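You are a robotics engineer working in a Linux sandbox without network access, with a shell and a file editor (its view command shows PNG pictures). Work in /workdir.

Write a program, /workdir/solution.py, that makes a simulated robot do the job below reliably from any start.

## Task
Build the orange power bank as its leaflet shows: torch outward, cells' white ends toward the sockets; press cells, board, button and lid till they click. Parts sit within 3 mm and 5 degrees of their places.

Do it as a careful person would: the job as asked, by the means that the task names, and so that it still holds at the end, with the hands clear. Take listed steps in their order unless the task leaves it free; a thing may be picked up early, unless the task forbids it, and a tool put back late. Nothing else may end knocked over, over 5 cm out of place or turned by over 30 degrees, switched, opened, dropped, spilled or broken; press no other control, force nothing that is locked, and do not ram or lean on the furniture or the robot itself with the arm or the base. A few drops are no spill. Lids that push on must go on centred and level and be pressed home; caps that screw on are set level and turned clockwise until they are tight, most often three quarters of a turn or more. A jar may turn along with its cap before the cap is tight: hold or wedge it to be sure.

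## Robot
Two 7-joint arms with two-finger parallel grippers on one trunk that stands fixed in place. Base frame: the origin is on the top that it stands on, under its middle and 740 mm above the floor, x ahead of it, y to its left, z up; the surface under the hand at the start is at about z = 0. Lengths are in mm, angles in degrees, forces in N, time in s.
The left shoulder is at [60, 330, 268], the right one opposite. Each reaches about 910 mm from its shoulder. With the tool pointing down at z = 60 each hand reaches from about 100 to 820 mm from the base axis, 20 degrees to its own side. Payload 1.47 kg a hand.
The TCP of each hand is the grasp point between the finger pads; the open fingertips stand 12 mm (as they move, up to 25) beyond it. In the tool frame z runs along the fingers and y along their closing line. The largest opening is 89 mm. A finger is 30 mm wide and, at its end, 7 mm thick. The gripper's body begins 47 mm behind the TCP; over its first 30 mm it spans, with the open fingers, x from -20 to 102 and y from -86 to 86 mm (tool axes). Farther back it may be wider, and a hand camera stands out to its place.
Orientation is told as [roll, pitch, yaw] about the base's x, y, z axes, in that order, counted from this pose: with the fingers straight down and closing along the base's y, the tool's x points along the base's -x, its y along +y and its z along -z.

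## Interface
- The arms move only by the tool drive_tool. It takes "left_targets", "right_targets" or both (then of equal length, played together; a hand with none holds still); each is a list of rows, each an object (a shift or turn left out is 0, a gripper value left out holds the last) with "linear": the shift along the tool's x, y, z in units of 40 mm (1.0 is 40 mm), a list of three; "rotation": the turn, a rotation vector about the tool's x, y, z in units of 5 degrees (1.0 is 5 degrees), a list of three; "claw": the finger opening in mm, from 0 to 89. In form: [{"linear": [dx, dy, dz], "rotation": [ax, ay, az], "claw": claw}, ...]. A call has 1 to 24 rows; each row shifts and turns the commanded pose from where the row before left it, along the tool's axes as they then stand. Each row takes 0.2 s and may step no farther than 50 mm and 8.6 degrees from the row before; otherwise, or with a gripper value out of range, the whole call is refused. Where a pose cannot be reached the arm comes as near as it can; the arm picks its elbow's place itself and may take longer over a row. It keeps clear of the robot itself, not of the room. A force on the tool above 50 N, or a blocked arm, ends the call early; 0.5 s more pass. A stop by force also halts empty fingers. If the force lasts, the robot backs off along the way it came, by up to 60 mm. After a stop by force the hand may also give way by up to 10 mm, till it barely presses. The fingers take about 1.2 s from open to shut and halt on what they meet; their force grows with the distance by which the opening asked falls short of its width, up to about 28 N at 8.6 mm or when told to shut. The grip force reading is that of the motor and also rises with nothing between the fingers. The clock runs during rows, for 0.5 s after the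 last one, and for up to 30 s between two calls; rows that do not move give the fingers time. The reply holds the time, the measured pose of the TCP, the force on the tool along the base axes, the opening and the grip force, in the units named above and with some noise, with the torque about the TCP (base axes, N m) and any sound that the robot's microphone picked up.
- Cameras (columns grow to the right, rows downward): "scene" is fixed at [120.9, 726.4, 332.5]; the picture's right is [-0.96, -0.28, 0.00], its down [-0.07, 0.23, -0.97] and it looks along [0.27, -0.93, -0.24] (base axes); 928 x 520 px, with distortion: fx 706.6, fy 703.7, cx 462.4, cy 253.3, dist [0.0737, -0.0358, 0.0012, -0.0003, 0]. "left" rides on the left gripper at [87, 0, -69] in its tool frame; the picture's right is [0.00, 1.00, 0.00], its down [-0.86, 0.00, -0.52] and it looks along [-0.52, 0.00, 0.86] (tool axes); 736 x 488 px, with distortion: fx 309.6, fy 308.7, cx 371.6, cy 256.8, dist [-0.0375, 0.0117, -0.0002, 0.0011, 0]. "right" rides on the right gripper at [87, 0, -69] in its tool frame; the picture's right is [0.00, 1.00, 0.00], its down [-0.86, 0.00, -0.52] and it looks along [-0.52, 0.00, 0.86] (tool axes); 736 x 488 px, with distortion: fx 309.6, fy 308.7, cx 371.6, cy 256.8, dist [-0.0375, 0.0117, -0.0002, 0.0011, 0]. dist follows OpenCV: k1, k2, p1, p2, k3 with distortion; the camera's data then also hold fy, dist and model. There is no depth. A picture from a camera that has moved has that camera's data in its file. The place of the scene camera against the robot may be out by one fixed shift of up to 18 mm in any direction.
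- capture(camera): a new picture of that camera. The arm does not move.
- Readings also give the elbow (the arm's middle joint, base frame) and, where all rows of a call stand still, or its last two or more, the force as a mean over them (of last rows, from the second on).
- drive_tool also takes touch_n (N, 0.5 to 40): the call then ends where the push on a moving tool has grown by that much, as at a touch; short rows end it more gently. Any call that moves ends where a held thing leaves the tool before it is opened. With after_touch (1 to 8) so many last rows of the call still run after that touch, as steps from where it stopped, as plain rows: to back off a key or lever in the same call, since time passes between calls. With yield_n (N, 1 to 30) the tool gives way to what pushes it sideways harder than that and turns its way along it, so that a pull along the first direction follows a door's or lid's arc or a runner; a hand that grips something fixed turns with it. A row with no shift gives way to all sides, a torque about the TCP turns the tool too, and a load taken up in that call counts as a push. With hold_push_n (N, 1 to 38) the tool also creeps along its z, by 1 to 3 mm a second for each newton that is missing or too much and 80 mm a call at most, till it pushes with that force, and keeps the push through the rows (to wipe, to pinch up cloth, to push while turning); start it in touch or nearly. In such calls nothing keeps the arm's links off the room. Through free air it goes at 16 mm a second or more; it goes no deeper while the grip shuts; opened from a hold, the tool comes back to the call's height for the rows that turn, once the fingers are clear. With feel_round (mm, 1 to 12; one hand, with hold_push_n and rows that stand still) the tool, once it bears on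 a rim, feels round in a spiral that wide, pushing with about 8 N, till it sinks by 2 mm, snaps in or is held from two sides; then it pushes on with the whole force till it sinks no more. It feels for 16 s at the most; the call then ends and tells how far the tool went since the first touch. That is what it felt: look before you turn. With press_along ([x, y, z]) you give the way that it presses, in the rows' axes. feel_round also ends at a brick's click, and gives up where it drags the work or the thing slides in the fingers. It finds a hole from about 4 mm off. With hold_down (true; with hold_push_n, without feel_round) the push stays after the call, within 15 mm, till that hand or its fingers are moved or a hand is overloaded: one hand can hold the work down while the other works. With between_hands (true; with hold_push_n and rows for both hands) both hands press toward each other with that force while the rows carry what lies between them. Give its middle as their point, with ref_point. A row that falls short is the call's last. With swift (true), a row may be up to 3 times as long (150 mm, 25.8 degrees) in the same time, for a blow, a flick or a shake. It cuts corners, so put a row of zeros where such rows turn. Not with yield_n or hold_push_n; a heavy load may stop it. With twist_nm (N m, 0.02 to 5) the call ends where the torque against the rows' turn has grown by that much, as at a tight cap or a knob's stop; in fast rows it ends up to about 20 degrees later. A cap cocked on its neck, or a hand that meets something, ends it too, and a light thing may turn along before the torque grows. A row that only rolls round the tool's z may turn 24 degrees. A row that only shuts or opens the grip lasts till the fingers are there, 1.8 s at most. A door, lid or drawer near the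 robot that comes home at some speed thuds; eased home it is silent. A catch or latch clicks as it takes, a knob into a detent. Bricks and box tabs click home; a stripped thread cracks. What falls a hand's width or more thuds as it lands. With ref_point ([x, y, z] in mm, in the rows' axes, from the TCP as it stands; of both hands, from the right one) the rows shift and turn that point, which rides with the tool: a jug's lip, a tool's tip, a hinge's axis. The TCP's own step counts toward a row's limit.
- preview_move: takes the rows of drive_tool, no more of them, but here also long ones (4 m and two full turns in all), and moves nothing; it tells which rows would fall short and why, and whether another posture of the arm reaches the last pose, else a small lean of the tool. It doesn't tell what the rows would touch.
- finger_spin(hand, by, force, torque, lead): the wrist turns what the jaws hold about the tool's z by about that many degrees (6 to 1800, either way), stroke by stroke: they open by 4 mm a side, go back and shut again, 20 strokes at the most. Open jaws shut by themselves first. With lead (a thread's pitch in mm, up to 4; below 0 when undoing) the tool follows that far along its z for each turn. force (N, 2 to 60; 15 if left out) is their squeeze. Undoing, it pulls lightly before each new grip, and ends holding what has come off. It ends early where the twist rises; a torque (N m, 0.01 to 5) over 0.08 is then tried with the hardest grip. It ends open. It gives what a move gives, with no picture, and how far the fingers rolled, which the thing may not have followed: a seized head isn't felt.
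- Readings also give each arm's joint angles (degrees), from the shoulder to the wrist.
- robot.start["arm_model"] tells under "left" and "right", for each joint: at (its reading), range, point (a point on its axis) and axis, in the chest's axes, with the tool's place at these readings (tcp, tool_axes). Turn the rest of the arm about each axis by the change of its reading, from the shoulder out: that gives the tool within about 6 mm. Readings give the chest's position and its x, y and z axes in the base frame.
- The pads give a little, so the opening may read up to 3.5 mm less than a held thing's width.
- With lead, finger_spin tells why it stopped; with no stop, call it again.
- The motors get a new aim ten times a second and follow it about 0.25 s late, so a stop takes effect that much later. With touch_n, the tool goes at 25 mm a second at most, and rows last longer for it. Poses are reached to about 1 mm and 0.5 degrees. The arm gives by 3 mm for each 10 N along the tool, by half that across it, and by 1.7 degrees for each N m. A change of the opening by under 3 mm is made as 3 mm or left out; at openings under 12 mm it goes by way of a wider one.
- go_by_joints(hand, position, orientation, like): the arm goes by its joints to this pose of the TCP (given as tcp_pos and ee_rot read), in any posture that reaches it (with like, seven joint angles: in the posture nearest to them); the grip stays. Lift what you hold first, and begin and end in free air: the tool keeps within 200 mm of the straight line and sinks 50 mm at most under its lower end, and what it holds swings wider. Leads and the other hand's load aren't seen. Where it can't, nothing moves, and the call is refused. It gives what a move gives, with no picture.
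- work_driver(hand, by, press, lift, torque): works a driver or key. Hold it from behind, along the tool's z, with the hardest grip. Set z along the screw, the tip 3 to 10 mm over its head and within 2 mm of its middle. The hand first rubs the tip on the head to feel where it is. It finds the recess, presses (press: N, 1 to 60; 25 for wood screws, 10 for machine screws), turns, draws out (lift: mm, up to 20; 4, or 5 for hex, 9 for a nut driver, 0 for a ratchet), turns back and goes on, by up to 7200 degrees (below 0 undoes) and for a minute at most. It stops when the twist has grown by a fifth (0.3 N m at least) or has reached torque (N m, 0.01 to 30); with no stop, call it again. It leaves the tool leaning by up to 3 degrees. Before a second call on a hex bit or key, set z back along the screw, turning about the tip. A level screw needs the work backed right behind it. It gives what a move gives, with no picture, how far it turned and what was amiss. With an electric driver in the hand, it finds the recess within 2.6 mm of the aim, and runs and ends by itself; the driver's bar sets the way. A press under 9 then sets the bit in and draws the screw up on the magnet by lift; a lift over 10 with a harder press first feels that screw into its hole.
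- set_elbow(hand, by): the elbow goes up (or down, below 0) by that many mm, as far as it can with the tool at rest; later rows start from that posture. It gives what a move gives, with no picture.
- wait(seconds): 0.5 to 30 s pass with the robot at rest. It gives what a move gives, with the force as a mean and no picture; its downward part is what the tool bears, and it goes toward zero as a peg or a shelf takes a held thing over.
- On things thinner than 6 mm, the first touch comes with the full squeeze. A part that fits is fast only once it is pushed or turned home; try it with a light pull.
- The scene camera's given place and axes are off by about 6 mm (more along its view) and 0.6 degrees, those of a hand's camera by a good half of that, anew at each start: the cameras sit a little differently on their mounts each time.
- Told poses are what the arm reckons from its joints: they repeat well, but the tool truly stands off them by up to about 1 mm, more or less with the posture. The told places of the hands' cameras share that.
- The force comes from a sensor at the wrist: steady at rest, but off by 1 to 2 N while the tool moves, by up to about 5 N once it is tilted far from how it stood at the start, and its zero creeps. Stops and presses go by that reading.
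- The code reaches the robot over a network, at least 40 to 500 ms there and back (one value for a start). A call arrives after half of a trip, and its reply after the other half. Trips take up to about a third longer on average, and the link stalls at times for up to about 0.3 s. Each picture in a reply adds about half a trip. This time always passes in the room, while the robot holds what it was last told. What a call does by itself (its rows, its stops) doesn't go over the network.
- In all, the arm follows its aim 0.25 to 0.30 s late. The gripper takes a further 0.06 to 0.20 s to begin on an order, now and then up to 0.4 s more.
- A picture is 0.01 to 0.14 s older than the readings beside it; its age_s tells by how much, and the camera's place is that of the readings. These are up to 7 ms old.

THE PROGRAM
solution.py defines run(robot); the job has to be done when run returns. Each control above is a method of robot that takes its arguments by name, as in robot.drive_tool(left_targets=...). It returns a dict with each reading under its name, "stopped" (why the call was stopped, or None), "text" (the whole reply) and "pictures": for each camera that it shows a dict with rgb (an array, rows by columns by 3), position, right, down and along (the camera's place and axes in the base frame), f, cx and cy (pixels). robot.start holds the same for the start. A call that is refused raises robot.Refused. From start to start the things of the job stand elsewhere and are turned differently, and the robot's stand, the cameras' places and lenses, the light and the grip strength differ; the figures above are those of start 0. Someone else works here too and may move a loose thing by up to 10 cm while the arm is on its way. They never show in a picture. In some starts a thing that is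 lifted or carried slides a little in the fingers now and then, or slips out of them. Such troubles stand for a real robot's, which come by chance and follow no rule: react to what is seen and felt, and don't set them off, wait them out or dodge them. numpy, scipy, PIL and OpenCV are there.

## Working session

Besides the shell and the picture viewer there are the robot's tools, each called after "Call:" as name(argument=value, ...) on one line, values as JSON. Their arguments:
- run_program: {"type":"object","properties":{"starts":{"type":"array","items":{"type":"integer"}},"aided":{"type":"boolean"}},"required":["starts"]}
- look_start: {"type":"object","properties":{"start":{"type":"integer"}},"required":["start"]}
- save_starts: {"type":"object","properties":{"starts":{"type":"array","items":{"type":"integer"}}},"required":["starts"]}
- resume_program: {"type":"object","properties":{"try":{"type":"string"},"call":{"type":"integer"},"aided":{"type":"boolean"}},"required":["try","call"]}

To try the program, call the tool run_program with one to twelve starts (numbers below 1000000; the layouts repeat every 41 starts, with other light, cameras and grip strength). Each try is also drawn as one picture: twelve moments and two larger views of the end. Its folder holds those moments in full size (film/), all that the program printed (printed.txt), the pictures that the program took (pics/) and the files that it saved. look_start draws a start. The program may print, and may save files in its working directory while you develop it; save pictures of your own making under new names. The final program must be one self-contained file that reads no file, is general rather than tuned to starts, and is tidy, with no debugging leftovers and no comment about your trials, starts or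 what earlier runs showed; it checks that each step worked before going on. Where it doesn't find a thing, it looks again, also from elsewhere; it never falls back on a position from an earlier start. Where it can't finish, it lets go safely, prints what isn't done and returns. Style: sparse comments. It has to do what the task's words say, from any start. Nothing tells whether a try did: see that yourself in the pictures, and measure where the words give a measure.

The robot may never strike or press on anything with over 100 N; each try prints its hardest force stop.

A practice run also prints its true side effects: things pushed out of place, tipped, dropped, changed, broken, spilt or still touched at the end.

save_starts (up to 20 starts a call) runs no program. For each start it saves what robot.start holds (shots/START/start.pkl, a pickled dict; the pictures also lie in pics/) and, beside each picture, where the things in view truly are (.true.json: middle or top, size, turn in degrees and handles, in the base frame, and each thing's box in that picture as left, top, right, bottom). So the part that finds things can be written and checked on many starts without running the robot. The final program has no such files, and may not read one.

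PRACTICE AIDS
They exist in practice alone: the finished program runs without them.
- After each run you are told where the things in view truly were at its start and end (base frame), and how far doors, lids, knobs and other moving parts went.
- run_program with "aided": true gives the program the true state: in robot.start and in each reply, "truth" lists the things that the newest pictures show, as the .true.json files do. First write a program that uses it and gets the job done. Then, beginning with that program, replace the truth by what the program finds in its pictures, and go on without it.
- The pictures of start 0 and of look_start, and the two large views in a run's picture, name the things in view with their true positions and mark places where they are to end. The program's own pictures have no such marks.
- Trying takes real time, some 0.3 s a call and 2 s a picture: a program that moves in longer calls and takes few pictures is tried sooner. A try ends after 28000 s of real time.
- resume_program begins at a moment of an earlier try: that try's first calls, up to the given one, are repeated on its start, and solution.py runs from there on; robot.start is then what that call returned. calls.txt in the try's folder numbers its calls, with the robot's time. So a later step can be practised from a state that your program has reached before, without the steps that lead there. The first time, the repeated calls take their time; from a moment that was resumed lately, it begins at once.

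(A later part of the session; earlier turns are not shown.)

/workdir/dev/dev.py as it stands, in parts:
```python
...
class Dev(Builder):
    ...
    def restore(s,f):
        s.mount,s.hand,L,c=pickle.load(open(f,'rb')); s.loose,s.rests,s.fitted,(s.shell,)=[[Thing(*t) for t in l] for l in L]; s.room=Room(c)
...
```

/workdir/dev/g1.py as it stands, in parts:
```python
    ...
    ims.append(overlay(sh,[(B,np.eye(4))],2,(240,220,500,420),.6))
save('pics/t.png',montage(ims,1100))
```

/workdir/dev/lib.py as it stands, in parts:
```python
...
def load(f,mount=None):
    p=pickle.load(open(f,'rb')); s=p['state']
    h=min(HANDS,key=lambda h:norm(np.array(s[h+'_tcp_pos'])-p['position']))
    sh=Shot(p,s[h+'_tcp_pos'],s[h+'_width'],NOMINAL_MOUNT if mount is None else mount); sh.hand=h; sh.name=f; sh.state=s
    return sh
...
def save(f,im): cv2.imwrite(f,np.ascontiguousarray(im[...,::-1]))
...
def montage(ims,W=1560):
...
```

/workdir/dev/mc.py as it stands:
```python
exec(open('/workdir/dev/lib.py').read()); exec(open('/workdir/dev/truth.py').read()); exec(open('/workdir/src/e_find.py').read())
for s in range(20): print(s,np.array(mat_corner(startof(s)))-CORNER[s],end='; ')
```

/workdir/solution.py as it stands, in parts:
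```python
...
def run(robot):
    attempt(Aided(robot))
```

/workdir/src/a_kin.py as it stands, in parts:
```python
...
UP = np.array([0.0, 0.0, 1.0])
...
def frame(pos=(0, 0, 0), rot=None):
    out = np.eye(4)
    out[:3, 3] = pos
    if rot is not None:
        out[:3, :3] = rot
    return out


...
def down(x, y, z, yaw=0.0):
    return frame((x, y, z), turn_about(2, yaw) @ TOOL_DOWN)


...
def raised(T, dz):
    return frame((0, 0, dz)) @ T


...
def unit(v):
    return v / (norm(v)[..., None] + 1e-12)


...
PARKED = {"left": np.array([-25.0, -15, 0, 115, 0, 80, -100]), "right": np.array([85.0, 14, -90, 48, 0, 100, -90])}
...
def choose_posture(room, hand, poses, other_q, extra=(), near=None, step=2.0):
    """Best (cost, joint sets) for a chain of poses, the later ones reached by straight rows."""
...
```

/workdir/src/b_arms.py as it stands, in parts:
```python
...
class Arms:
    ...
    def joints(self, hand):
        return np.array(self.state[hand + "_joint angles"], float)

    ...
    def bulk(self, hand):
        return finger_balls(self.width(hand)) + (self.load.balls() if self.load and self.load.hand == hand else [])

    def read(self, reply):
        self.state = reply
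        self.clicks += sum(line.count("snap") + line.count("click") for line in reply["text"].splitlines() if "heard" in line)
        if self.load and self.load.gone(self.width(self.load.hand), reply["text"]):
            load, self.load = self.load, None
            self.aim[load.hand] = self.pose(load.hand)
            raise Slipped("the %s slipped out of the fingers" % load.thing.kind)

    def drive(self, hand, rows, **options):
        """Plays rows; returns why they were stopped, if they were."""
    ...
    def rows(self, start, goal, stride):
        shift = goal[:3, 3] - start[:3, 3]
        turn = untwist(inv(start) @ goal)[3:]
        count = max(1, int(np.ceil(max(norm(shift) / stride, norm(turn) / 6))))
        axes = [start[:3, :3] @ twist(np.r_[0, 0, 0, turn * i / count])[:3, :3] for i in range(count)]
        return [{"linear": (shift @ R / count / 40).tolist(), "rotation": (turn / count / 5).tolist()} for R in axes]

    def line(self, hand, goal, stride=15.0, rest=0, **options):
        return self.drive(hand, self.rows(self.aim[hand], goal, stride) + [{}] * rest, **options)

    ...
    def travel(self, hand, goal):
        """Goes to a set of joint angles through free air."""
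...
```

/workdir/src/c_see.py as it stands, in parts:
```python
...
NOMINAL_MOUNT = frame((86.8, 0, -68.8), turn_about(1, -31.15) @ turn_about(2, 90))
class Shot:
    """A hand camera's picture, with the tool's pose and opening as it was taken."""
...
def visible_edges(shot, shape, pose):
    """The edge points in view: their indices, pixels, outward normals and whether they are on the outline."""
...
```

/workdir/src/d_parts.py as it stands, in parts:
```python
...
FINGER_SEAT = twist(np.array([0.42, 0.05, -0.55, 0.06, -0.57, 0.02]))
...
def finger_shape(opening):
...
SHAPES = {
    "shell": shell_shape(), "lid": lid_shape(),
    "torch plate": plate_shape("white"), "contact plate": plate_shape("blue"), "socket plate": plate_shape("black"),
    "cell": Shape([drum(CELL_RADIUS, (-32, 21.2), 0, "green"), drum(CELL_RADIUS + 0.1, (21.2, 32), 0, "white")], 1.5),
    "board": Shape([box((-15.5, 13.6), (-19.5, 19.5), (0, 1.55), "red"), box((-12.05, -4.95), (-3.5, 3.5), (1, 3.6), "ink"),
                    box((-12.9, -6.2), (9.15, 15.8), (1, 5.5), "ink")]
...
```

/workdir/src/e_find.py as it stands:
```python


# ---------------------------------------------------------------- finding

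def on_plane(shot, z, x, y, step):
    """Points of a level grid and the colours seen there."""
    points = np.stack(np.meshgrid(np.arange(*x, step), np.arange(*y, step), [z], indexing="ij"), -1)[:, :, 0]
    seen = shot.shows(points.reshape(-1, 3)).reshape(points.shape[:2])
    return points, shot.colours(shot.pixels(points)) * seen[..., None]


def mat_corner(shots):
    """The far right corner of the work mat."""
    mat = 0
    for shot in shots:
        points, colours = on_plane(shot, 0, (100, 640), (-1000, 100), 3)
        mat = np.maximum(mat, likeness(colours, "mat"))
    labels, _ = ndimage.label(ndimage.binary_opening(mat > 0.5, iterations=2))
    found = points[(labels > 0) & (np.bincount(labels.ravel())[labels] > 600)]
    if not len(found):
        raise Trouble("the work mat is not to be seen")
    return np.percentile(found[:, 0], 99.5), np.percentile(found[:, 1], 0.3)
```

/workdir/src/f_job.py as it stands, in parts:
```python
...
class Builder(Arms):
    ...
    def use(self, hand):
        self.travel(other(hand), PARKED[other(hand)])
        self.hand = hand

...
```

```bash
cd /workdir; grep -E '^(>>|ODD|REF)' runs/019_start4/log.txt | cut -c4-170 | grep -v -E '^#[0-9]+ (shell|shut)' 
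```

```text
#18 ==== STEP 0 torch plate real 25s
#18 plan torch plate left cost 16 price 0 [ 192. -199.] lift 0.0
#29 sight torch plate [ 0.57  1.15  1.37 -0.    0.   -0.1 ] 0.97 | true-fit [-1.2  0.5 -1.4] 0 tilt 0
#41 load torch plate [-0.01  1.76  0.62  1.09 -0.    0.  ] 0.91 | true-fit [-2.3  0.4 -2.1] -0 tilt 0
#49 down torch plate [-0.04  0.75 -0.03  0.2   0.1   0.17] 0.0 
#55 check torch plate [-0.22  0.11  0.41 -0.18  0.16 -0.2 ] 0.97 | true-fit [-1.5 -0.5 -1.7] -0 tilt 0
#55 ==== STEP 1 contact plate real 74s
#55 plan contact plate left cost 8 price 0 [ 194. -237.] lift 0.0
#66 sight contact plate [ 0.48  0.77  0.55 -0.    0.   -0.1 ] 0.94 | true-fit [-0.8  0.4 -0.5] 0 tilt 0
#78 load contact plate [-0.02 -0.54 -0.01  0.09 -0.    0.01] 0.88 | true-fit [ 0.2 -0.1 -0.3] -0 tilt 0
#86 down contact plate [ 0.58  0.93 -6.95  0.2  -0.1   0.14] 0.0 
#93 down contact plate [ 0.36  0.2  -7.1  -0.3  -0.1  -0.35] 0.0 
#101 down contact plate [ 0.58  0.52 -8.73  0.1   0.    0.07] 0.0 
#110 down contact plate [-0.36  0.46  0.78  0.1   0.    0.06] 0.0 
#116 check contact plate [ 0.49 -0.01  0.35  0.05  0.15 -0.4 ] 0.61 | true-fit [-1.2  0.7 -1.1] -0 tilt 0
#116 ==== STEP 2 socket plate real 160s
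#116 plan socket plate left cost 22 price 0 [ 196. -275.] lift 0.0
#127 sight socket plate [ 0.43  0.24  0.21  0.    0.   -0.43] 0.81 | true-fit [-0.3  0.4 -0.2] 0 tilt 0
#139 load socket plate [-0.02 -0.13  0.2  -0.89 -0.    0.01] 0.63 | true-fit [0.2 0.2 0.1] -1 tilt 0
#147 down socket plate [ 0.21  1.16 -8.87 -0.1   0.1  -0.11] 0.0 
#156 down socket plate [ 0.48  0.4   0.39 -0.2   0.1  -0.09] 0.0 
#162 check socket plate [-0.3  -0.2  -0.02  0.04  0.54  0.28] 1.0 | true-fit [-0.5 -0.1 -0.4] -1 tilt 0
#162 ==== STEP 3 cell real 229s
#162 plan cell left cost 16 price 0 [ 245. -129.] lift 2.0
#172 sight cell [ 0.07 -0.34  0.27 -0.    0.    0.39] 0.88 | true-fit [-0.3  0.1 -0.3] -0 tilt 0
#181 load cell [ 0.24  0.01  0.05  0.   -0.3  -0.  ] 0.76 | true-fit [-0.5  0.3 -0.1] 0 tilt 0
#186 down cell [-0.15 -0.2  -2.63  0.    0.    0.05] 2.5 
#192 check cell [ 0.69  0.06 -0.23 -0.    0.09 -0.11] 1.0 | true-fit [-0.8  0.9 -0.8] -0 tilt 0
#194 touch cell [ 0.51  0.24  0.46 -0.    0.1   0.09] [0.1 0.1 1. ] 
#196 pressed cell [ 0.46 -1.36  0.76  0.1   0.1  -0.01] (array([-0.8,  3.1, 10.5]), 1) 
#198 ==== STEP 4 cell real 284s
#198 plan cell left cost 43 price 0 [334.  22.] lift 11.0
#209 sight cell [-0.18  0.5  -0.9  -0.   -0.   -0.3 ] 0.56 | true-fit [0.3 0.5 0.9] 0 tilt 20
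#218 load cell [-0.53 -0.    1.93  0.    0.73  0.  ] 0.96 | true-fit [ 0.1 -0.3 -0.9] -0 tilt 20
#226 down cell [  0.33  -0.58 -10.74   0.1    0.     0.22] 11.0 
#232 check cell [-0.73  0.56 -0.67  0.    0.55 -0.56] 0.83 | true-fit [-0.7 -0.5 -1. ] 1 tilt 0
#234 touch cell [-0.37 -0.16  1.43  0.1  -0.1   0.06] [0.  1.1 2.9] 
#235 pressed cell [-0.78  0.13  1.43  0.   -0.1   0.16] (array([-1.7,  2. ,  8.4]), 1) 
#237 ==== STEP 5 cell real 342s
#237 plan cell left cost 29 price 0 [153. -58.] lift 2.0
#248 sight cell [-0.23  0.3  -0.46  0.   -0.    0.27] 0.8 | true-fit [-0.4  0.1  0.5] -0 tilt 0
#260 load cell [ 0.05 -0.    0.71  0.    0.47  0.01] 0.86 | true-fit [-1.  -0.4 -0.4] -0 tilt 0
#265 down cell [-0.29 -0.12 -3.17 -0.1   0.   -0.08] 2.5 
#271 check cell [0. 0. 0. 0. 0. 0.] 0.0 | true-fit [-0.4 -0.5 -1.3] 0 tilt 2
#273 touch cell [-0.85  0.72  0.53 -0.1   0.   -0.03] [0.3 0.5 1.2] 
#274 pressed cell [ 0.08 -0.25  0.83 -0.1  -0.1   0.07] (array([-0.9,  1.3,  4.3]), 1) 
#276 ==== STEP 6 cell real 395s
#276 plan cell left cost 69 price 0 [169. 106.] lift 11.0
#287 sight cell [-0.66 -0.77 -0.98  0.    0.   -0.14] 0.76 | true-fit [0.7 0.8 1. ] 0 tilt 0
#299 load cell [ 0.51  0.    2.26 -0.    2.02  0.  ] 0.69 | true-fit [-0.3  0.4 -1.5] -0 tilt 0
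#307 down cell [ -0.01   0.03 -11.04   0.2   -0.1   -0.16] 11.0 
#313 check cell [0.86 0.01 0.23 0.   0.45 0.12] 0.83 | true-fit [-0.9  0.9 -1.7] 0 tilt 0
#315 touch cell [ 0.71 -0.22  0.77  0.2  -0.   -0.15] [0.  0.6 1.7] 
#315 pressed cell [ 0.71 -0.22  0.77  0.2  -0.   -0.15] (array([0. , 0.6, 1.7]), 1) 
#317 ==== STEP 7 board real 448s
#317 plan board left cost 11 price 0 [ 292. -309.] lift 0.0
#328 sight board [0.35 0.27 0.1  0.   0.   0.03] 0.84 | true-fit [-0.4  0.2 -0.1] -0 tilt 0
#340 load board [-0.37 -0.02  0.24  0.    0.56 -0.  ] 0.73 | true-fit [-0.3  0.5 -0.4] 0 tilt 0
#348 down board [ 0.56 -0.28 -0.24  0.1  -0.1   0.01] 0.0 
#354 check board [-0.67 -0.37  0.46  0.09  0.03 -0.36] 0.96 | true-fit [-1.   0.5 -0.4] -0 tilt 0
#356 touch board [ 0.73  0.46 -1.07  0.1  -0.1   0.02] [0.2 0.1 1.5] 
#365 pressed board [ 0.66 -0.34  0.23  0.9   1.4   0.01] (array([ 0.2, -0.7, 26. ]), 1) 
#367 ==== STEP 8 button real 520s
#367 plan button left cost 44 price 0 [ 130. -222.] lift 0.0
#378 sight button [ 0.21 -0.09 -0.26 -0.    0.   -0.  ] 0.91 | true-fit [-0.2  0.1  0.3] 30 tilt 0
#390 load button [-0.76 -0.   -0.02  0.   -4.91  0.  ] 0.71 | true-fit [-0.5 -0.5  0.9] 30 tilt 0
#398 down button [ 0.18 -0.16 -0.03  0.2  -0.1   0.11] 0.0 
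#404 check button [-0.77 -0.24 -0.02 -0.    0.47  0.  ] 0.84 | true-fit [-0.6  0.2  0.5] 30 tilt 0
#406 touch button [ 0.52 -0.31 -2.3   0.2  -0.   -0.03] [-0.1  0.4  1.7] 
#410 pressed button [ 0.62 -0.2  -0.7   0.5   0.5  -0.04] (array([-0.4,  1.6, 12.5]), 1) 
#412 ==== STEP 9 pad real 588s
#412 plan pad left cost 8 price 0 [ 408. -188.] lift 0.0
#423 sight pad [-0.46 -0.44  0.22  0.   -0.   -0.26] 0.76 | true-fit [-0.5  0.4 -0.2] -180 tilt 0
 #427 drive_tool left ['stopped in row 3 (left hand): the held thing left the tool; the commanded pose is now the measured one']
#433 load pad [ 2.81  0.   -2.64 -0.   -1.48 -0.  ] 0.91 | true-fit [-0.  -2.9  2.6] 180 tilt 0
#441 down pad [ 0.93 -0.41 -0.17 -0.1   0.   -0.01] 0.0 
#447 check pad [ 0.86  0.49 -1.82  0.06  0.28  0.15] 0.97 | true-fit [-0.9 -0.3 -0.5] -0 tilt 0
#447 ==== STEP 10 pad real 641s
#447 plan pad left cost 23 price 0 [ 470. -184.] lift 0.0
#458 sight pad [-0.58 -0.43  0.32 -0.    0.   -0.23] 0.88 | true-fit [-0.5  0.5 -0.3] -180 tilt 0
 #464 drive_tool left ['stopped in row 3 (left hand): the held thing left the tool; the commanded pose is now the measured one']
#470 load pad [ 1.92  0.    2.04 -0.   -1.82  0.  ] 0.18 | true-fit [ -3.4  69.7 -46.6] 180 tilt 0
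#478 down pad [-0.05 -0.16  0.09  0.1  -0.1  -0.03] 0.0 
#484 check pad [ 1.74 -0.8   0.42 -0.09  0.77  0.42] 0.48 | true-fit [-2.3 73.7 -2.8] -1 tilt 0
#484 ==== STEP 11 lid real 680s
#484 plan lid left cost 12 price 0 [455.  23.] lift 0.0
#495 sight lid [ 0.38  0.54  0.33  0.   -0.    0.2 ] 1.0 | true-fit [-0.5  0.4 -0.3] -0 tilt 0
#512 load lid [-0.06  0.01 -0.22 -0.   -0.25  0.05] 0.99 | true-fit [-0.9  0.8 -0. ] -0 tilt 0
#517 down lid [ 0.51 -0.53 -0.56 -0.1  -0.1   0.2 ] 0.0 
#531 plan lid left cost 10 price 0 [ 328. -117.] lift 0.0
#542 sight lid [ 0.08  0.6   0.22  0.   -0.    0.02] 1.0 | true-fit [-0.6  0.1 -0.2] -0 tilt 0
#558 load lid [-0.36 -0.   -0.59  0.   -0.31  0.02] 0.95 | true-fit [-0.2  0.2  0.1] -0 tilt 0
#563 down lid [-0.41  0.75 -3.06  0.    0.1  -0.1 ] 0.0 
#567 down lid [-0.4   0.35 -2.96  0.    0.1  -0.1 ] 0.0 
#573 down lid [ 0.28 -0.04 -2.86 -0.    0.1   0.4 ] 0.0 
#579 down lid [ -0.46   0.37 -13.26  -0.1    0.1   -0.1 ] 0.0 
```

```bash
cd /workdir; cat >> dev/lib.py <<'E'
def runof(r): return sorted(glob.glob('/workdir/runs/%03d_*'%int(r)))[0]
def shots_of(r):
    d=runof(r); meta=pickle.load(open(d+'/meta.pkl','rb')); files=sorted(glob.glob(d+'/pics/*.png'),key=lambda f:int(f.split('/')[-1].split('_')[0]))[-len(meta):]
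    return {n:(f,m) for f,(n,m) in zip(files,sorted(meta.items()))}
def shot_from(f,m):
    p=json.load(open(f[:-4]+'.json')); p['rgb']=cv2.imread(f)[...,::-1]
    sh=Shot(p,m['tcp'],m['opening'],NOMINAL_MOUNT if m['mount'] is None else m['mount']); sh.blinds=[(finger_shape(round(sh.opening)),sh.tool@FINGER_SEAT)]; sh.m=m; sh.hand=m['hand']
    return sh
E
cat > dev/s.py <<'E'
# usage: s.py run scale crop|- n n n
exec(open('/workdir/dev/lib.py').read())
import os
if os.path.exists('pics/t.png'): os.remove('pics/t.png')
S=shots_of(sys.argv[1]); sc=float(sys.argv[2]); crop=(0,0,736,488) if sys.argv[3]=='-' else tuple(map(int,sys.argv[3].split(','))); ims=[]
for a in sys.argv[4:]:
    raw=a.endswith('r'); n=max(k for k in S if k<=int(a.rstrip('r'))); sh=shot_from(*S[n])
    items=[] if raw else [(SHAPES[k],b) for w,k,_,b in sh.m['fits']]
    x0,y0,x1,y1=crop; im=cv2.resize((255*(sh.rgb[y0:y1,x0:x1]/255)**.8).astype('u1'),None,fx=sc,fy=sc,interpolation=cv2.INTER_CUBIC)
    for k,(shape,pose) in enumerate(items):
        for u in visible_edges(sh,shape,pose)[1]: cv2.circle(im,tuple((((u-[x0,y0]+.5)*sc-.5)*16).astype(int).tolist()),10,[(0,255,0),(255,0,255),(255,255,0)][k%3],-1,cv2.LINE_AA,4)
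    cv2.putText(im,str(n),(4,16),0,.55,(255,255,0),2); ims.append(im)
save('pics/t.png',montage(ims))
E
python3 dev/s.py 19 1.7 220,130,520,400 78 84 91r 116 271r 404r 433r 447r 470r 484r 523r; grep -E '^#(42[4-9]|46[1-6]|8[0-7]) ' runs/019_start4/log.txt | cut -c1-150;  grep -E '^>> #[0-9]+ shell' runs/019_start4/log.txt | head -14 | cut -c1-130
```

```text
#80 wait None {'seconds': 0.5}
#81 capture None {'camera': 'left'}
#82 drive_tool left {'touch_n': 4} t=115.7 p=[329.4, -103.1, 50.4] r=[-0.2, 0.0, -178.9] F=[0.2, 0.2, 0.1] w=2.6 g=24.5 q=[55.6, 22.7, 2.6, 118.9, -1.
#83 drive_tool left {} t=117.0 p=[329.2, -103.2, 50.3] r=[-0.2, 0.0, -178.9] F=[0.0, 0.5, 0.2] w=2.6 g=24.2 q=[55.6, 22.7, 2.6, 118.9, -1.7, 38.5, 60.
#84 drive_tool left {} t=118.3 p=[328.3, -103.0, 50.5] r=[-0.2, 0.0, -178.9] F=[-0.1, 0.3, 0.1] w=2.6 g=24.3 q=[55.7, 22.6, 2.6, 119.1, -1.7, 38.5, 60
#85 drive_tool left {} t=119.5 p=[329.3, -104.2, 50.2] r=[-0.2, 0.0, -178.9] F=[0.1, 0.1, 0.2] w=2.6 g=23.9 q=[55.7, 22.9, 2.6, 118.7, -1.7, 38.6, 60.
#86 drive_tool left {'touch_n': 5} t=121.9 p=[329.5, -104.2, 46.1] r=[-0.2, -0.1, -178.9] F=[0.2, 0.4, 0.4] w=2.6 g=24.9 q=[55.6, 23.4, 2.7, 118.7, -1
#87 drive_tool left {} t=123.4 p=[328.6, -102.8, 56.5] r=[0.4, -0.1, -178.4] F=[-0.3, 0.8, 0.0] w=2.6 g=24.2 q=[55.3, 21.7, 2.8, 119.5, -1.2, 38.6, 60
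#424 drive_tool left {} t=603.8 p=[408.0, -188.3, 55.4] r=[0.1, 0.1, 93.8] F=[-0.1, 0.1, 0.7] w=51.2 g=0.0 q=[51.4, 41.2, 6.0, 87.4, -4.8, 51.6, -27.2
#425 drive_tool left {'touch_n': 5} t=606.0 p=[408.2, -188.2, 33.7] r=[0.1, 0.1, 93.8] F=[0.3, 0.3, 0.2] w=51.2 g=0.0 q=[51.4, 43.3, 5.9, 87.8, -5.2, 
#426 drive_tool left {} t=607.3 p=[408.2, -188.4, 34.0] r=[0.1, 0.1, 93.8] F=[0.3, 0.3, 0.3] w=51.2 g=0.1 q=[51.4, 43.3, 5.9, 87.7, -5.2, 49.2, -27.1]
#427 drive_tool left {} t=609.3 p=[408.2, -188.3, 34.1] r=[0.1, 0.1, 93.8] F=[0.3, 0.3, 0.4] w=37.8 g=1.5 q=[51.4, 43.2, 5.9, 87.8, -5.2, 49.2, -27.1]
#428 drive_tool left {} t=611.8 p=[408.3, -188.0, 76.5] r=[0.1, 0.2, 93.8] F=[0.5, 0.1, 0.4] w=37.8 g=1.9 q=[51.0, 39.2, 6.5, 87.1, -4.9, 53.8, -27.3]
#429 go_by_joints right {} t=613.0 p=[517.6, -270.6, 666.2] r=[32.0, -13.9, -94.8] F=[-0.6, 0.0, -0.4] w=89.0 g=0.2 q=[85.5, 11.8, -86.2, 48.3, -4.0, 
#461 drive_tool left {} t=652.7 p=[470.4, -184.9, 34.3] r=[0.1, 0.0, 93.6] F=[0.3, 0.5, 0.5] w=51.2 g=0.0 q=[51.4, 50.0, 0.0, 75.3, 0.0, 54.7, -34.9]
#462 drive_tool left {} t=654.0 p=[470.4, -184.9, 34.3] r=[0.1, 0.0, 93.6] F=[0.3, 0.6, 0.5] w=51.2 g=0.1 q=[51.4, 50.0, 0.0, 75.3, 0.0, 54.7, -34.9]
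#463 drive_tool left {} t=655.3 p=[470.7, -183.7, 34.3] r=[0.0, 0.0, 93.6] F=[0.6, 0.4, 0.2] w=51.2 g=0.2 q=[51.3, 49.9, 0.0, 75.6, 0.0, 54.6, -35.0]
#464 drive_tool left {} t=657.5 p=[470.5, -183.9, 33.4] r=[0.1, 0.0, 93.6] F=[0.5, 0.6, 0.7] w=38.4 g=0.1 q=[51.3, 50.0, 0.0, 75.6, 0.0, 54.5, -35.0] 
#465 drive_tool left {} t=660.5 p=[470.7, -184.7, 76.6] r=[0.0, 0.1, 93.6] F=[0.2, 0.6, 0.5] w=37.1 g=0.0 q=[51.2, 46.4, 0.3, 74.3, -0.2, 59.2, -34.9]
#466 go_by_joints right {} t=661.7 p=[517.6, -270.6, 666.2] r=[32.0, -13.9, -94.8] F=[-0.6, -0.2, -0.6] w=89.0 g=0.1 q=[85.5, 11.7, -86.1, 48.3, -4.0,
>> #41 shell  [ 0.15  0.36  1.75 -0.   -0.05  0.3 ] 0.94 | true-fit [-0.4  0.1 -1.7] -0 tilt 0
>> #44 shell  [-0.23  0.37  0.05  0.   -0.02 -0.03] 0.93 | true-fit [-0.7 -0.1 -1.8] -0 tilt 0
>> #55 shell  [ 1.25  0.53  0.27  0.   -0.03 -0.06] 0.93 | true-fit [-1.3  0.1 -2.1] -0 tilt 0
>> #78 shell  [ 0.1  -0.5  -0.51 -0.   -0.    0.01] 0.95 | true-fit [-0.8  0.3 -1.6] -0 tilt 0
>> #81 shell  [-0.14 -0.07 -0.01  0.01 -0.03  0.02] 0.95 | true-fit [-0.7  0.1 -1.5] -0 tilt 0
>> #90 shell  [ 0.63  0.43 -0.06  0.   -0.03  0.02] 0.94 | true-fit [-1.2 -0.3 -1.5] -0 tilt 0
>> #97 shell  [ 0.11  0.34 -0.03  0.   -0.02 -0.08] 0.94 | true-fit [-1.5 -0.2 -1.5] -0 tilt 0
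>> #105 shell  [ 0.3  -0.05  0.02  0.01 -0.02 -0.01] 0.94 | true-fit [-1.5  0.1 -1.5] -0 tilt 0
>> #116 shell  [-0.14 -0.79  0.01 -0.   -0.01  0.27] 0.93 | true-fit [-0.7  0.  -1.5] -0 tilt 0
>> #139 shell  [ 0.06 -0.52 -0.32 -0.   -0.02 -0.05] 0.95 | true-fit [-0.1  0.1 -1.2] -0 tilt 0
>> #142 shell  [-0.18  0.01  0.01  0.01 -0.01  0.  ] 0.95 | true-fit [-0.1 -0.1 -1.2] -0 tilt 0
>> #151 shell  [ 0.16  0.01 -0.04  0.01 -0.02  0.02] 0.96 | true-fit [-0.2  0.1 -1.2] -0 tilt 0
>> #162 shell  [-1.27  0.22  0.02 -0.   -0.02  0.05] 0.94 | true-fit [-0.4 -0.2 -1.2] -0 tilt 0
>> #181 shell  [ 0.15  0.11  0.16  0.   -0.01  0.1 ] 0.9 | true-fit [-0.5 -0.1 -1.3] -1 tilt 0
```

View /workdir/pics/t.png

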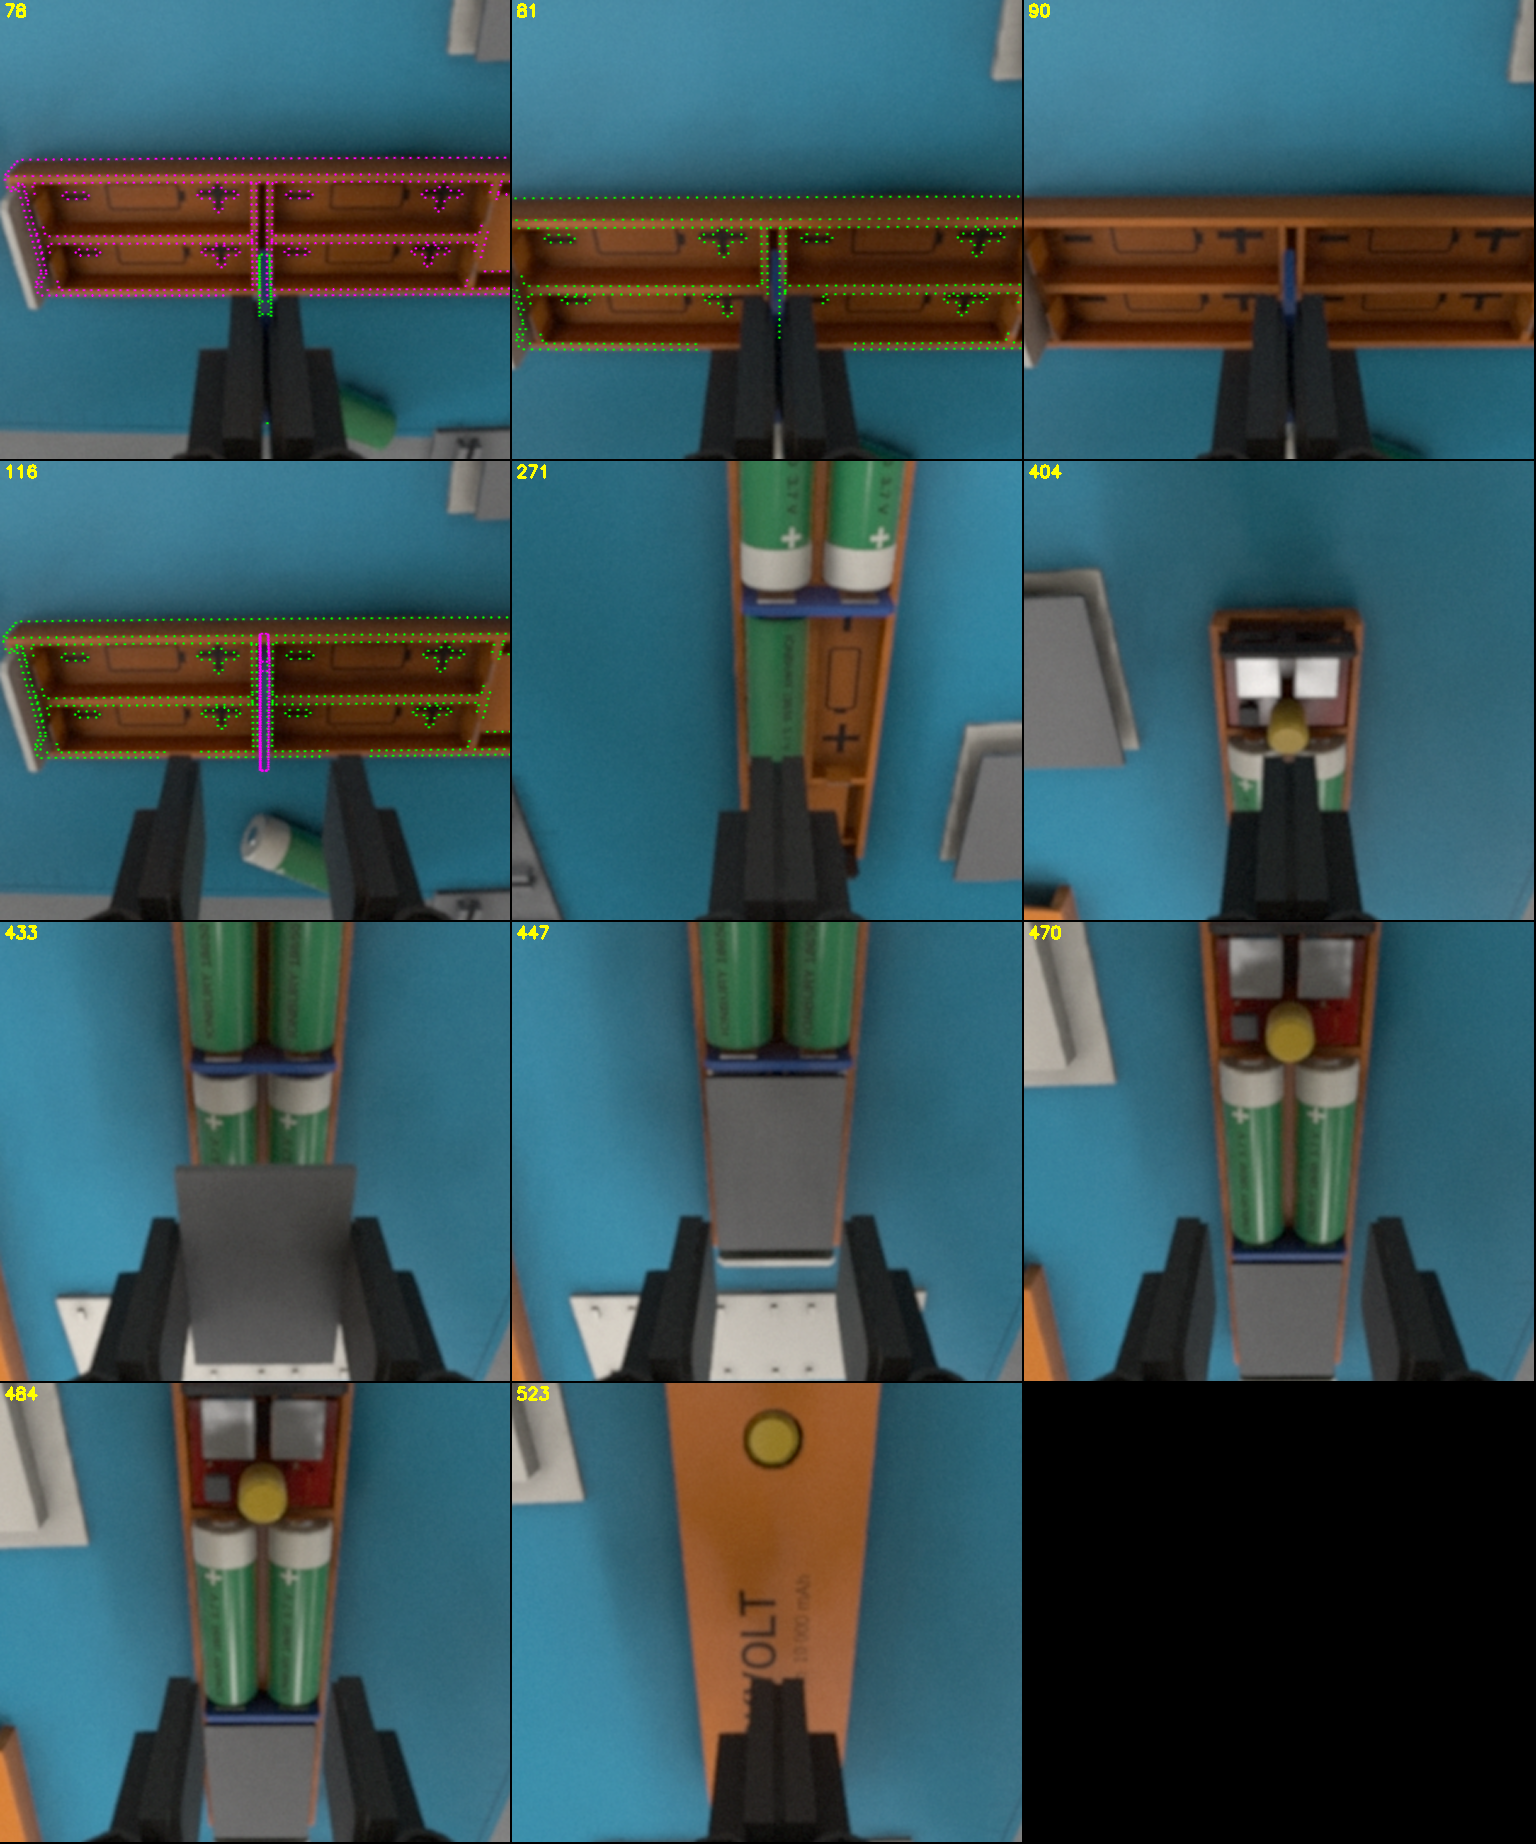

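```bash
cd /workdir; grep -E '^#(88|9[0-9]|10[0-9]|110|14[0-7]) drive' runs/019_start4/log.txt | sed -E 's/ left//; s/w=.*q=/q=/' | cut -c1-175; cat > dev/x1.py <<'E'
def exp(B):
    B.restore('runs/019_start4/state1.pkl') if False else None
    h='left'; rng=np.random.default_rng(1)
    for x,y in ((329,-103),(250,100)):
        G=down(x,y,90,180); c,ch=choose_posture(B.room,h,[raised(G,40),G],PARKED['right'],B.bulk(h),B.joints(h)); B.use(h); B.travel(h,ch[0]); B.line(h,G)
        err=lambda: (B.pose(h)[:3,3]-B.aim[h][:3,3])[:2]
        out=[]
        for k in range(16):
            B.line(h,frame((0.25*(1 if k<8 else -1),0.25*(1 if k<8 else -1),0))@B.aim[h]); out.append(err())
        print('steps',np.array(out).T.round(1).tolist())
        out=[]
        for k in range(5): B.read(B.robot.wait(seconds=1.5)); out.append(err())
        print('wait',np.array(out).T.round(1).tolist())
        for mode in ('plain','dither1','dither2','slow'):
            out=[];out2=[]
            for k in range(7):
                g=frame((*rng.uniform(-2,2,2),0))@G
                B.line(h,raised(frame((*rng.uniform(-1.5,1.5,2),0))@g,10)); rows=B.rows(B.aim[h],g,3 if mode!='slow' else .8)
                if mode.startswith('dither'):
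                    last=np.zeros(3); N=14; A=1.6 if mode=='dither1' else 3
                    for i in range(N+1):
                        p=A*(1-i/N)*np.array([np.cos(i*np.pi/2),np.sin(i*np.pi/2),0]); rows.append({'linear':((p-last)/40).tolist()}); last=p
                B.drive(h,rows+[{}]); out.append(err()); B.line(h,raised(g,-4),1.2); out2.append(err())
            print(mode,'mean',np.mean(out,0),'rms',np.sqrt(np.mean(np.square(out),0)),'after descent',np.sqrt(np.mean(np.square(out2),0)),'max',np.abs(out2).max(0))
E
cat > mk.sh <<'E'
cat src/a_kin.py src/b_arms.py src/c_see.py src/d_parts.py src/e_find.py src/f_job.py dev/dev.py $2 > solution.py
printf 'def run(robot):\n    %s\n' "$1" >> solution.py
python3 -m py_compile solution.py
E
sh mk.sh 'exp(Aided(robot))' dev/x1.py
```

```text
#88 drive_tool {} t=124.4 p=[328.8, -102.6, 56.5] r=[0.3, -0.1, -178.4] F=[0.0, 0.3, 0.1] q=[55.3, 21.7, 2.8, 119.5, -1.2, 38.6, 60.5]
#91 drive_tool {'touch_n': 4} t=127.7 p=[328.5, -103.7, 51.0] r=[0.4, -0.1, -178.4] F=[0.4, 0.7, 0.1] q=[55.4, 22.4, 2.8, 119.4, -1.3, 37.9, 60.6]
#92 drive_tool {} t=129.0 p=[329.4, -103.9, 51.0] r=[0.3, -0.1, -178.4] F=[0.3, 0.5, 0.2] q=[55.3, 22.6, 2.8, 119.2, -1.3, 38.0, 60.5]
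#93 drive_tool {'touch_n': 5} t=131.4 p=[329.7, -104.1, 46.2] r=[0.3, -0.1, -178.4] F=[0.3, 0.1, 0.0] q=[55.3, 23.2, 2.8, 119.2, -1.4, 37.4, 60.6] ["stopped in row 8 (left han
#94 drive_tool {} t=132.9 p=[329.2, -103.3, 56.3] r=[-0.1, 0.0, -178.9] F=[0.1, 0.4, 0.2] q=[55.5, 22.0, 2.8, 119.0, -1.8, 39.2, 60.5]
#95 drive_tool {} t=134.0 p=[329.2, -103.3, 56.1] r=[-0.1, 0.0, -178.9] F=[0.0, 0.3, 0.1] q=[55.5, 22.0, 2.8, 118.9, -1.8, 39.2, 60.5]
#98 drive_tool {'touch_n': 4} t=137.3 p=[330.2, -103.6, 51.6] r=[-0.1, 0.0, -178.9] F=[-0.1, 0.1, 0.2] q=[55.4, 22.7, 2.8, 118.8, -1.8, 38.6, 60.4]
#99 drive_tool {} t=138.5 p=[330.9, -104.7, 51.5] r=[-0.1, 0.0, -178.9] F=[0.2, 0.3, 0.5] q=[55.4, 22.9, 2.8, 118.5, -1.8, 38.7, 60.4]
#100 drive_tool {} t=139.8 p=[330.8, -104.6, 51.3] r=[-0.1, 0.0, -178.9] F=[0.1, 0.4, 0.6] q=[55.4, 22.9, 2.8, 118.5, -1.8, 38.7, 60.4]
#101 drive_tool {'touch_n': 5} t=142.0 p=[331.3, -105.0, 47.8] r=[-0.1, 0.0, -178.9] F=[0.2, 0.3, 0.7] q=[55.4, 23.4, 2.8, 118.4, -1.9, 38.2, 60.5] ["stopped in row 7 (left ha
#102 drive_tool {} t=143.5 p=[330.2, -104.0, 56.6] r=[-0.1, 0.0, -178.9] F=[0.0, 0.3, 0.1] q=[55.3, 22.1, 2.9, 118.7, -1.8, 39.3, 60.5]
#103 drive_tool {} t=144.5 p=[329.1, -103.9, 56.2] r=[-0.1, 0.0, -179.0] F=[0.0, 0.2, -0.2] q=[55.4, 22.0, 2.9, 118.9, -1.8, 39.2, 60.5]
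#106 drive_tool {'touch_n': 4} t=147.8 p=[327.8, -103.2, 50.7] r=[-0.1, 0.0, -178.9] F=[0.0, 0.3, 0.1] q=[55.5, 22.5, 2.9, 119.2, -1.9, 38.4, 60.7]
#107 drive_tool {} t=149.1 p=[329.0, -103.4, 50.9] r=[-0.1, 0.0, -178.9] F=[-0.2, 0.3, 0.0] q=[55.4, 22.7, 2.9, 119.0, -1.9, 38.5, 60.6]
#108 drive_tool {} t=150.3 p=[329.0, -103.5, 50.9] r=[-0.1, 0.0, -178.9] F=[-0.1, 0.2, 0.0] q=[55.4, 22.6, 2.9, 119.0, -1.9, 38.4, 60.6]
#109 drive_tool {} t=151.6 p=[328.1, -104.4, 50.7] r=[-0.1, 0.0, -179.0] F=[0.1, 0.4, 0.0] q=[55.5, 22.6, 2.9, 119.0, -1.9, 38.4, 60.7]
#110 drive_tool {'touch_n': 5} t=154.8 p=[328.3, -104.3, 38.3] r=[-0.1, 0.0, -178.9] F=[0.1, 0.1, 0.4] q=[55.5, 24.2, 2.8, 119.1, -2.1, 36.8, 60.8] ["stopped in row 11 (left h
#140 drive_tool {} t=195.8 p=[329.8, -211.6, 55.1] r=[-0.1, -0.2, -178.5] F=[0.4, 0.1, 0.3] q=[64.3, 37.6, -1.0, 93.3, 1.0, 49.3, 64.4]
#143 drive_tool {'touch_n': 4} t=199.2 p=[330.1, -211.1, 49.7] r=[-0.1, -0.2, -178.5] F=[0.4, 0.2, 0.2] q=[64.3, 38.1, -1.0, 93.6, 1.0, 48.6, 64.3]
#144 drive_tool {} t=200.4 p=[330.1, -211.1, 49.8] r=[-0.1, -0.2, -178.5] F=[0.4, 0.3, 0.3] q=[64.3, 38.1, -1.0, 93.6, 1.0, 48.6, 64.3]
#145 drive_tool {} t=201.7 p=[330.1, -211.1, 49.8] r=[-0.1, -0.2, -178.5] F=[0.5, 0.2, 0.3] q=[64.3, 38.1, -1.0, 93.6, 1.0, 48.6, 64.3]
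#146 drive_tool {} t=202.9 p=[329.8, -212.1, 49.6] r=[-0.1, -0.2, -178.5] F=[0.5, 0.4, 0.4] q=[64.3, 38.2, -1.0, 93.3, 1.0, 48.7, 64.4]
#147 drive_tool {'touch_n': 5} t=205.1 p=[330.2, -212.5, 47.3] r=[0.1, 0.1, -178.5] F=[0.3, 0.1, 0.9] q=[64.4, 38.3, -1.0, 93.6, 0.9, 47.9, 64.5] ["stopped in row 7 (left hand
```

Call:
run_program(starts=[4], aided=true)

```text
start 4: the program ran to its end; ended at 441 s after 217 calls; force stops 0; side effects: none; picture: runs/020_start4/film.png
truly, at the start (base frame, mm): orange bank shell middle [328.0, -119.0, 6.0], turned -89.0 degrees; white torch plate middle [192.0, -199.0, 15.0], turned -87.0 degrees; blue contact plate middle [194.0, -237.0, 15.0], turned -87.0 degrees; black socket plate middle [196.0, -275.0, 15.0], turned -87.0 degrees; grey foam pad middle [408.0, -188.0, 15.0], turned -86.0 degrees; grey foam pad middle [470.0, -184.0, 15.0], turned -86.0 degrees; green battery cell middle [334.0, 22.0, 13.0], turned 128.0 degrees; green battery cell middle [153.0, -58.0, 9.0], turned -143.0 degrees; green battery cell middle [245.0, -129.0, 9.0], turned 59.0 degrees; green battery cell middle [169.0, 106.0, 9.0], turned -1.0 degrees; red power board middle [292.0, -309.0, 17.0], turned -63.0 degrees; yellow push button middle [130.0, -222.0, 7.0], turned 35.0 degrees; orange bank lid middle [455.0, 23.0, 7.0], turned -93.0 degrees; white cell rest middle [333.0, 42.0, 3.0], turned -87.0 degrees; foam pad rest middle [439.0, -186.0, 7.0], turned -86.0 degrees; leaflet middle [619.0, -130.0, 133.0], turned -90.0 degrees
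truly, at the end (base frame, mm): orange bank shell middle [328.0, -119.0, 6.0], turned -89.0 degrees; white torch plate middle [192.0, -199.0, 15.0], turned -87.0 degrees; blue contact plate middle [194.0, -237.0, 15.0], turned -87.0 degrees; black socket plate middle [196.0, -275.0, 15.0], turned -87.0 degrees; grey foam pad middle [408.0, -188.0, 15.0], turned -86.0 degrees; grey foam pad middle [470.0, -184.0, 15.0], turned -86.0 degrees; green battery cell middle [334.0, 22.0, 13.0], turned 128.0 degrees; green battery cell middle [153.0, -58.0, 9.0], turned -143.0 degrees; green battery cell middle [245.0, -129.0, 9.0], turned 59.0 degrees; green battery cell middle [169.0, 106.0, 9.0], turned -1.0 degrees; red power board middle [292.0, -309.0, 17.0], turned -63.0 degrees; yellow push button middle [130.0, -222.0, 7.0], turned 35.0 degrees; orange bank lid middle [455.0, 23.0, 7.0], turned -93.0 degrees; white cell rest middle [333.0, 42.0, 3.0], turned -87.0 degrees; grey plate rest middle [194.0, -237.0, 5.0], turned -87.0 degrees; foam pad rest middle [439.0, -186.0, 7.0], turned -86.0 degrees
steps [[-0.4, -0.6, -0.9, -0.2, -0.4, -0.7, -0.9, -1.2, -0.9, -0.7, -0.6, -0.4, -0.1, 0.1, -0.9, -0.5], [-0.3, -0.6, -0.8, -0.3, -0.5, -0.8, -1.0, -0.1, 0.1, 0.3, -0.5, -0.2, 0.1, 0.3, -0.3, 0.0]]
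wait [[-0.5, -0.5, -0.5, -0.4, -0.5], [0.0, 0.0, 0.0, 0.0, 0.0]]
plain mean [-0.04  0.23] rms [0.34 0.4 ] after descent [0.27 0.35] max [0.55 0.7 ]
dither1 mean [-0.31  0.31] rms [0.46 0.44] after descent [0.39 0.4 ] max [0.66 0.79]
dither2 mean [-0.28 -0.04] rms [0.37 0.35] after descent [0.29 0.24] max [0.42 0.45]
slow mean [0.06 0.67] rms [0.37 0.69] after descent [0.5  0.32] max [0.72 0.55]
steps [[-0.2, -0.5, -0.3, 0.3, -0.0, 0.0, -0.3, -0.6, -0.3, -0.1, 0.2, 0.0, 0.3, 0.5, -0.4, -0.1], [0.3, -0.1, 0.8, -0.1, -0.3, 0.5, 0.2, -0.1, 0.2, 0.4, 0.7, -0.1, 0.3, 0.5, -0.0, 0.2]]
wait [[-0.2, -0.2, -0.1, -0.1, -0.2], [0.2, 0.2, 0.2, 0.2, 0.2]]
plain mean [0.26 0.  ] rms [0.3  0.18] after descent [0.32 0.18] max [0.41 0.3 ]
dither1 mean [ 0.58 -0.05] rms [0.64 0.29] after descent [0.56 0.3 ] max [1.01 0.39]
dither2 mean [0.72 0.1 ] rms [0.77 0.25] after descent [0.85 0.31] max [1.05 0.46]
slow mean [1.02 0.65] rms [1.06 0.66] after descent [1.17 0.68] max [1.77 1.25]
```

```bash
cd /workdir; cat > dev/x1.py <<'E'
def exp(B):
    h='left'; rng=np.random.default_rng(1); rms=lambda a:np.sqrt(np.mean(np.square(a),0))
    for x,y in ((329,-103),(250,100),(330,-260)):
        G=down(x,y,90,180); c,ch=choose_posture(B.room,h,[raised(G,40),G],PARKED['right'],B.bulk(h),B.joints(h)); B.use(h); B.travel(h,ch[0]); B.line(h,G)
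        rad=unit(np.array([x-60,y-330,0.])); tan=np.cross(UP,rad)
        for mode,off in (('diag',8*rad+8*tan+6*UP),('far',-16*rad+16*tan+12*UP)):
            E=[]
            for k in range(6):
                g=frame((*rng.uniform(-2,2,2),0))@G; err=lambda: np.array([rad,tan])@(B.pose(h)[:3,3]-g[:3,3]); e=[]; a=g
                for j in range(2):
                    B.drive(h,B.rows(B.aim[h],frame(off)@a,40)+[{}]+B.rows(frame(off)@a,a,40)+[{}]); e+=list(err())
                    a=frame((g[:3,3]-B.pose(h)[:3,3])*[1,1,0])@a
                B.line(h,raised(B.aim[h],-4),4,touch_n=4); e+=list(err()); E.append(e)
            print(x,y,mode,'mean',np.mean(E,0),'std',np.std(E,0))
E
sh mk.sh 'exp(Aided(robot))' dev/x1.py
```

```text
(no output)
```

Call:
run_program(starts=[4], aided=true)

```text
start 4: the program ran to its end; ended at 181 s after 118 calls; force stops 0; side effects: none; picture: runs/021_start4/film.png
truly, at the start (base frame, mm): orange bank shell middle [328.0, -119.0, 6.0], turned -89.0 degrees; white torch plate middle [192.0, -199.0, 15.0], turned -87.0 degrees; blue contact plate middle [194.0, -237.0, 15.0], turned -87.0 degrees; black socket plate middle [196.0, -275.0, 15.0], turned -87.0 degrees; grey foam pad middle [408.0, -188.0, 15.0], turned -86.0 degrees; grey foam pad middle [470.0, -184.0, 15.0], turned -86.0 degrees; green battery cell middle [334.0, 22.0, 13.0], turned 128.0 degrees; green battery cell middle [153.0, -58.0, 9.0], turned -143.0 degrees; green battery cell middle [245.0, -129.0, 9.0], turned 59.0 degrees; green battery cell middle [169.0, 106.0, 9.0], turned -1.0 degrees; red power board middle [292.0, -309.0, 17.0], turned -63.0 degrees; yellow push button middle [130.0, -222.0, 7.0], turned 35.0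 degrees; orange bank lid middle [455.0, 23.0, 7.0], turned -93.0 degrees; white cell rest middle [333.0, 42.0, 3.0], turned -87.0 degrees; foam pad rest middle [439.0, -186.0, 7.0], turned -86.0 degrees; leaflet middle [619.0, -130.0, 133.0], turned -90.0 degrees
truly, at the end (base frame, mm): orange bank shell middle [328.0, -119.0, 6.0], turned -89.0 degrees; white torch plate middle [192.0, -199.0, 15.0], turned -87.0 degrees; blue contact plate middle [194.0, -237.0, 15.0], turned -87.0 degrees; black socket plate middle [196.0, -275.0, 15.0], turned -87.0 degrees; grey foam pad middle [408.0, -188.0, 15.0], turned -86.0 degrees; grey foam pad middle [470.0, -184.0, 15.0], turned -86.0 degrees; green battery cell middle [334.0, 22.0, 13.0], turned 128.0 degrees; green battery cell middle [153.0, -58.0, 9.0], turned -143.0 degrees; green battery cell middle [245.0, -129.0, 9.0], turned 59.0 degrees; green battery cell middle [169.0, 106.0, 9.0], turned -1.0 degrees; red power board middle [292.0, -309.0, 17.0], turned -63.0 degrees; yellow push button middle [130.0, -222.0, 7.0], turned 35.0 degrees; orange bank lid middle [455.0, 23.0, 7.0], turned -93.0 degrees; power board rest middle [291.0, -308.0, 7.0], turned -63.0 degrees; foam pad rest middle [439.0, -186.0, 7.0], turned -86.0 degrees; grey plate rest middle [194.0, -237.0, 5.0], turned -87.0 degrees
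329 -103 diag mean [-0.23  0.26  0.29 -0.2   0.34 -0.15] std [0.19 0.31 0.37 0.31 0.33 0.6 ]
329 -103 far mean [-0.34  0.62  0.26  0.07  0.2   0.2 ] std [0.36 0.32 0.57 0.28 0.36 0.48]
250 100 diag mean [-0.21 -0.23 -0.14  0.04 -0.09  0.1 ] std [0.13 0.19 0.37 0.32 0.46 0.44]
250 100 far mean [-0.31 -0.23  0.03 -0.03 -0.1   0.1 ] std [0.26 0.3  0.36 0.14 0.22 0.19]
330 -260 diag mean [ 0.37 -0.19 -0.16 -0.11  0.05 -0.  ] std [0.15 0.15 0.25 0.22 0.26 0.28]
330 -260 far mean [ 0.49 -0.19  0.06  0.01 -0.04  0.28] std [0.26 0.43 0.29 0.52 0.34 0.42]
```

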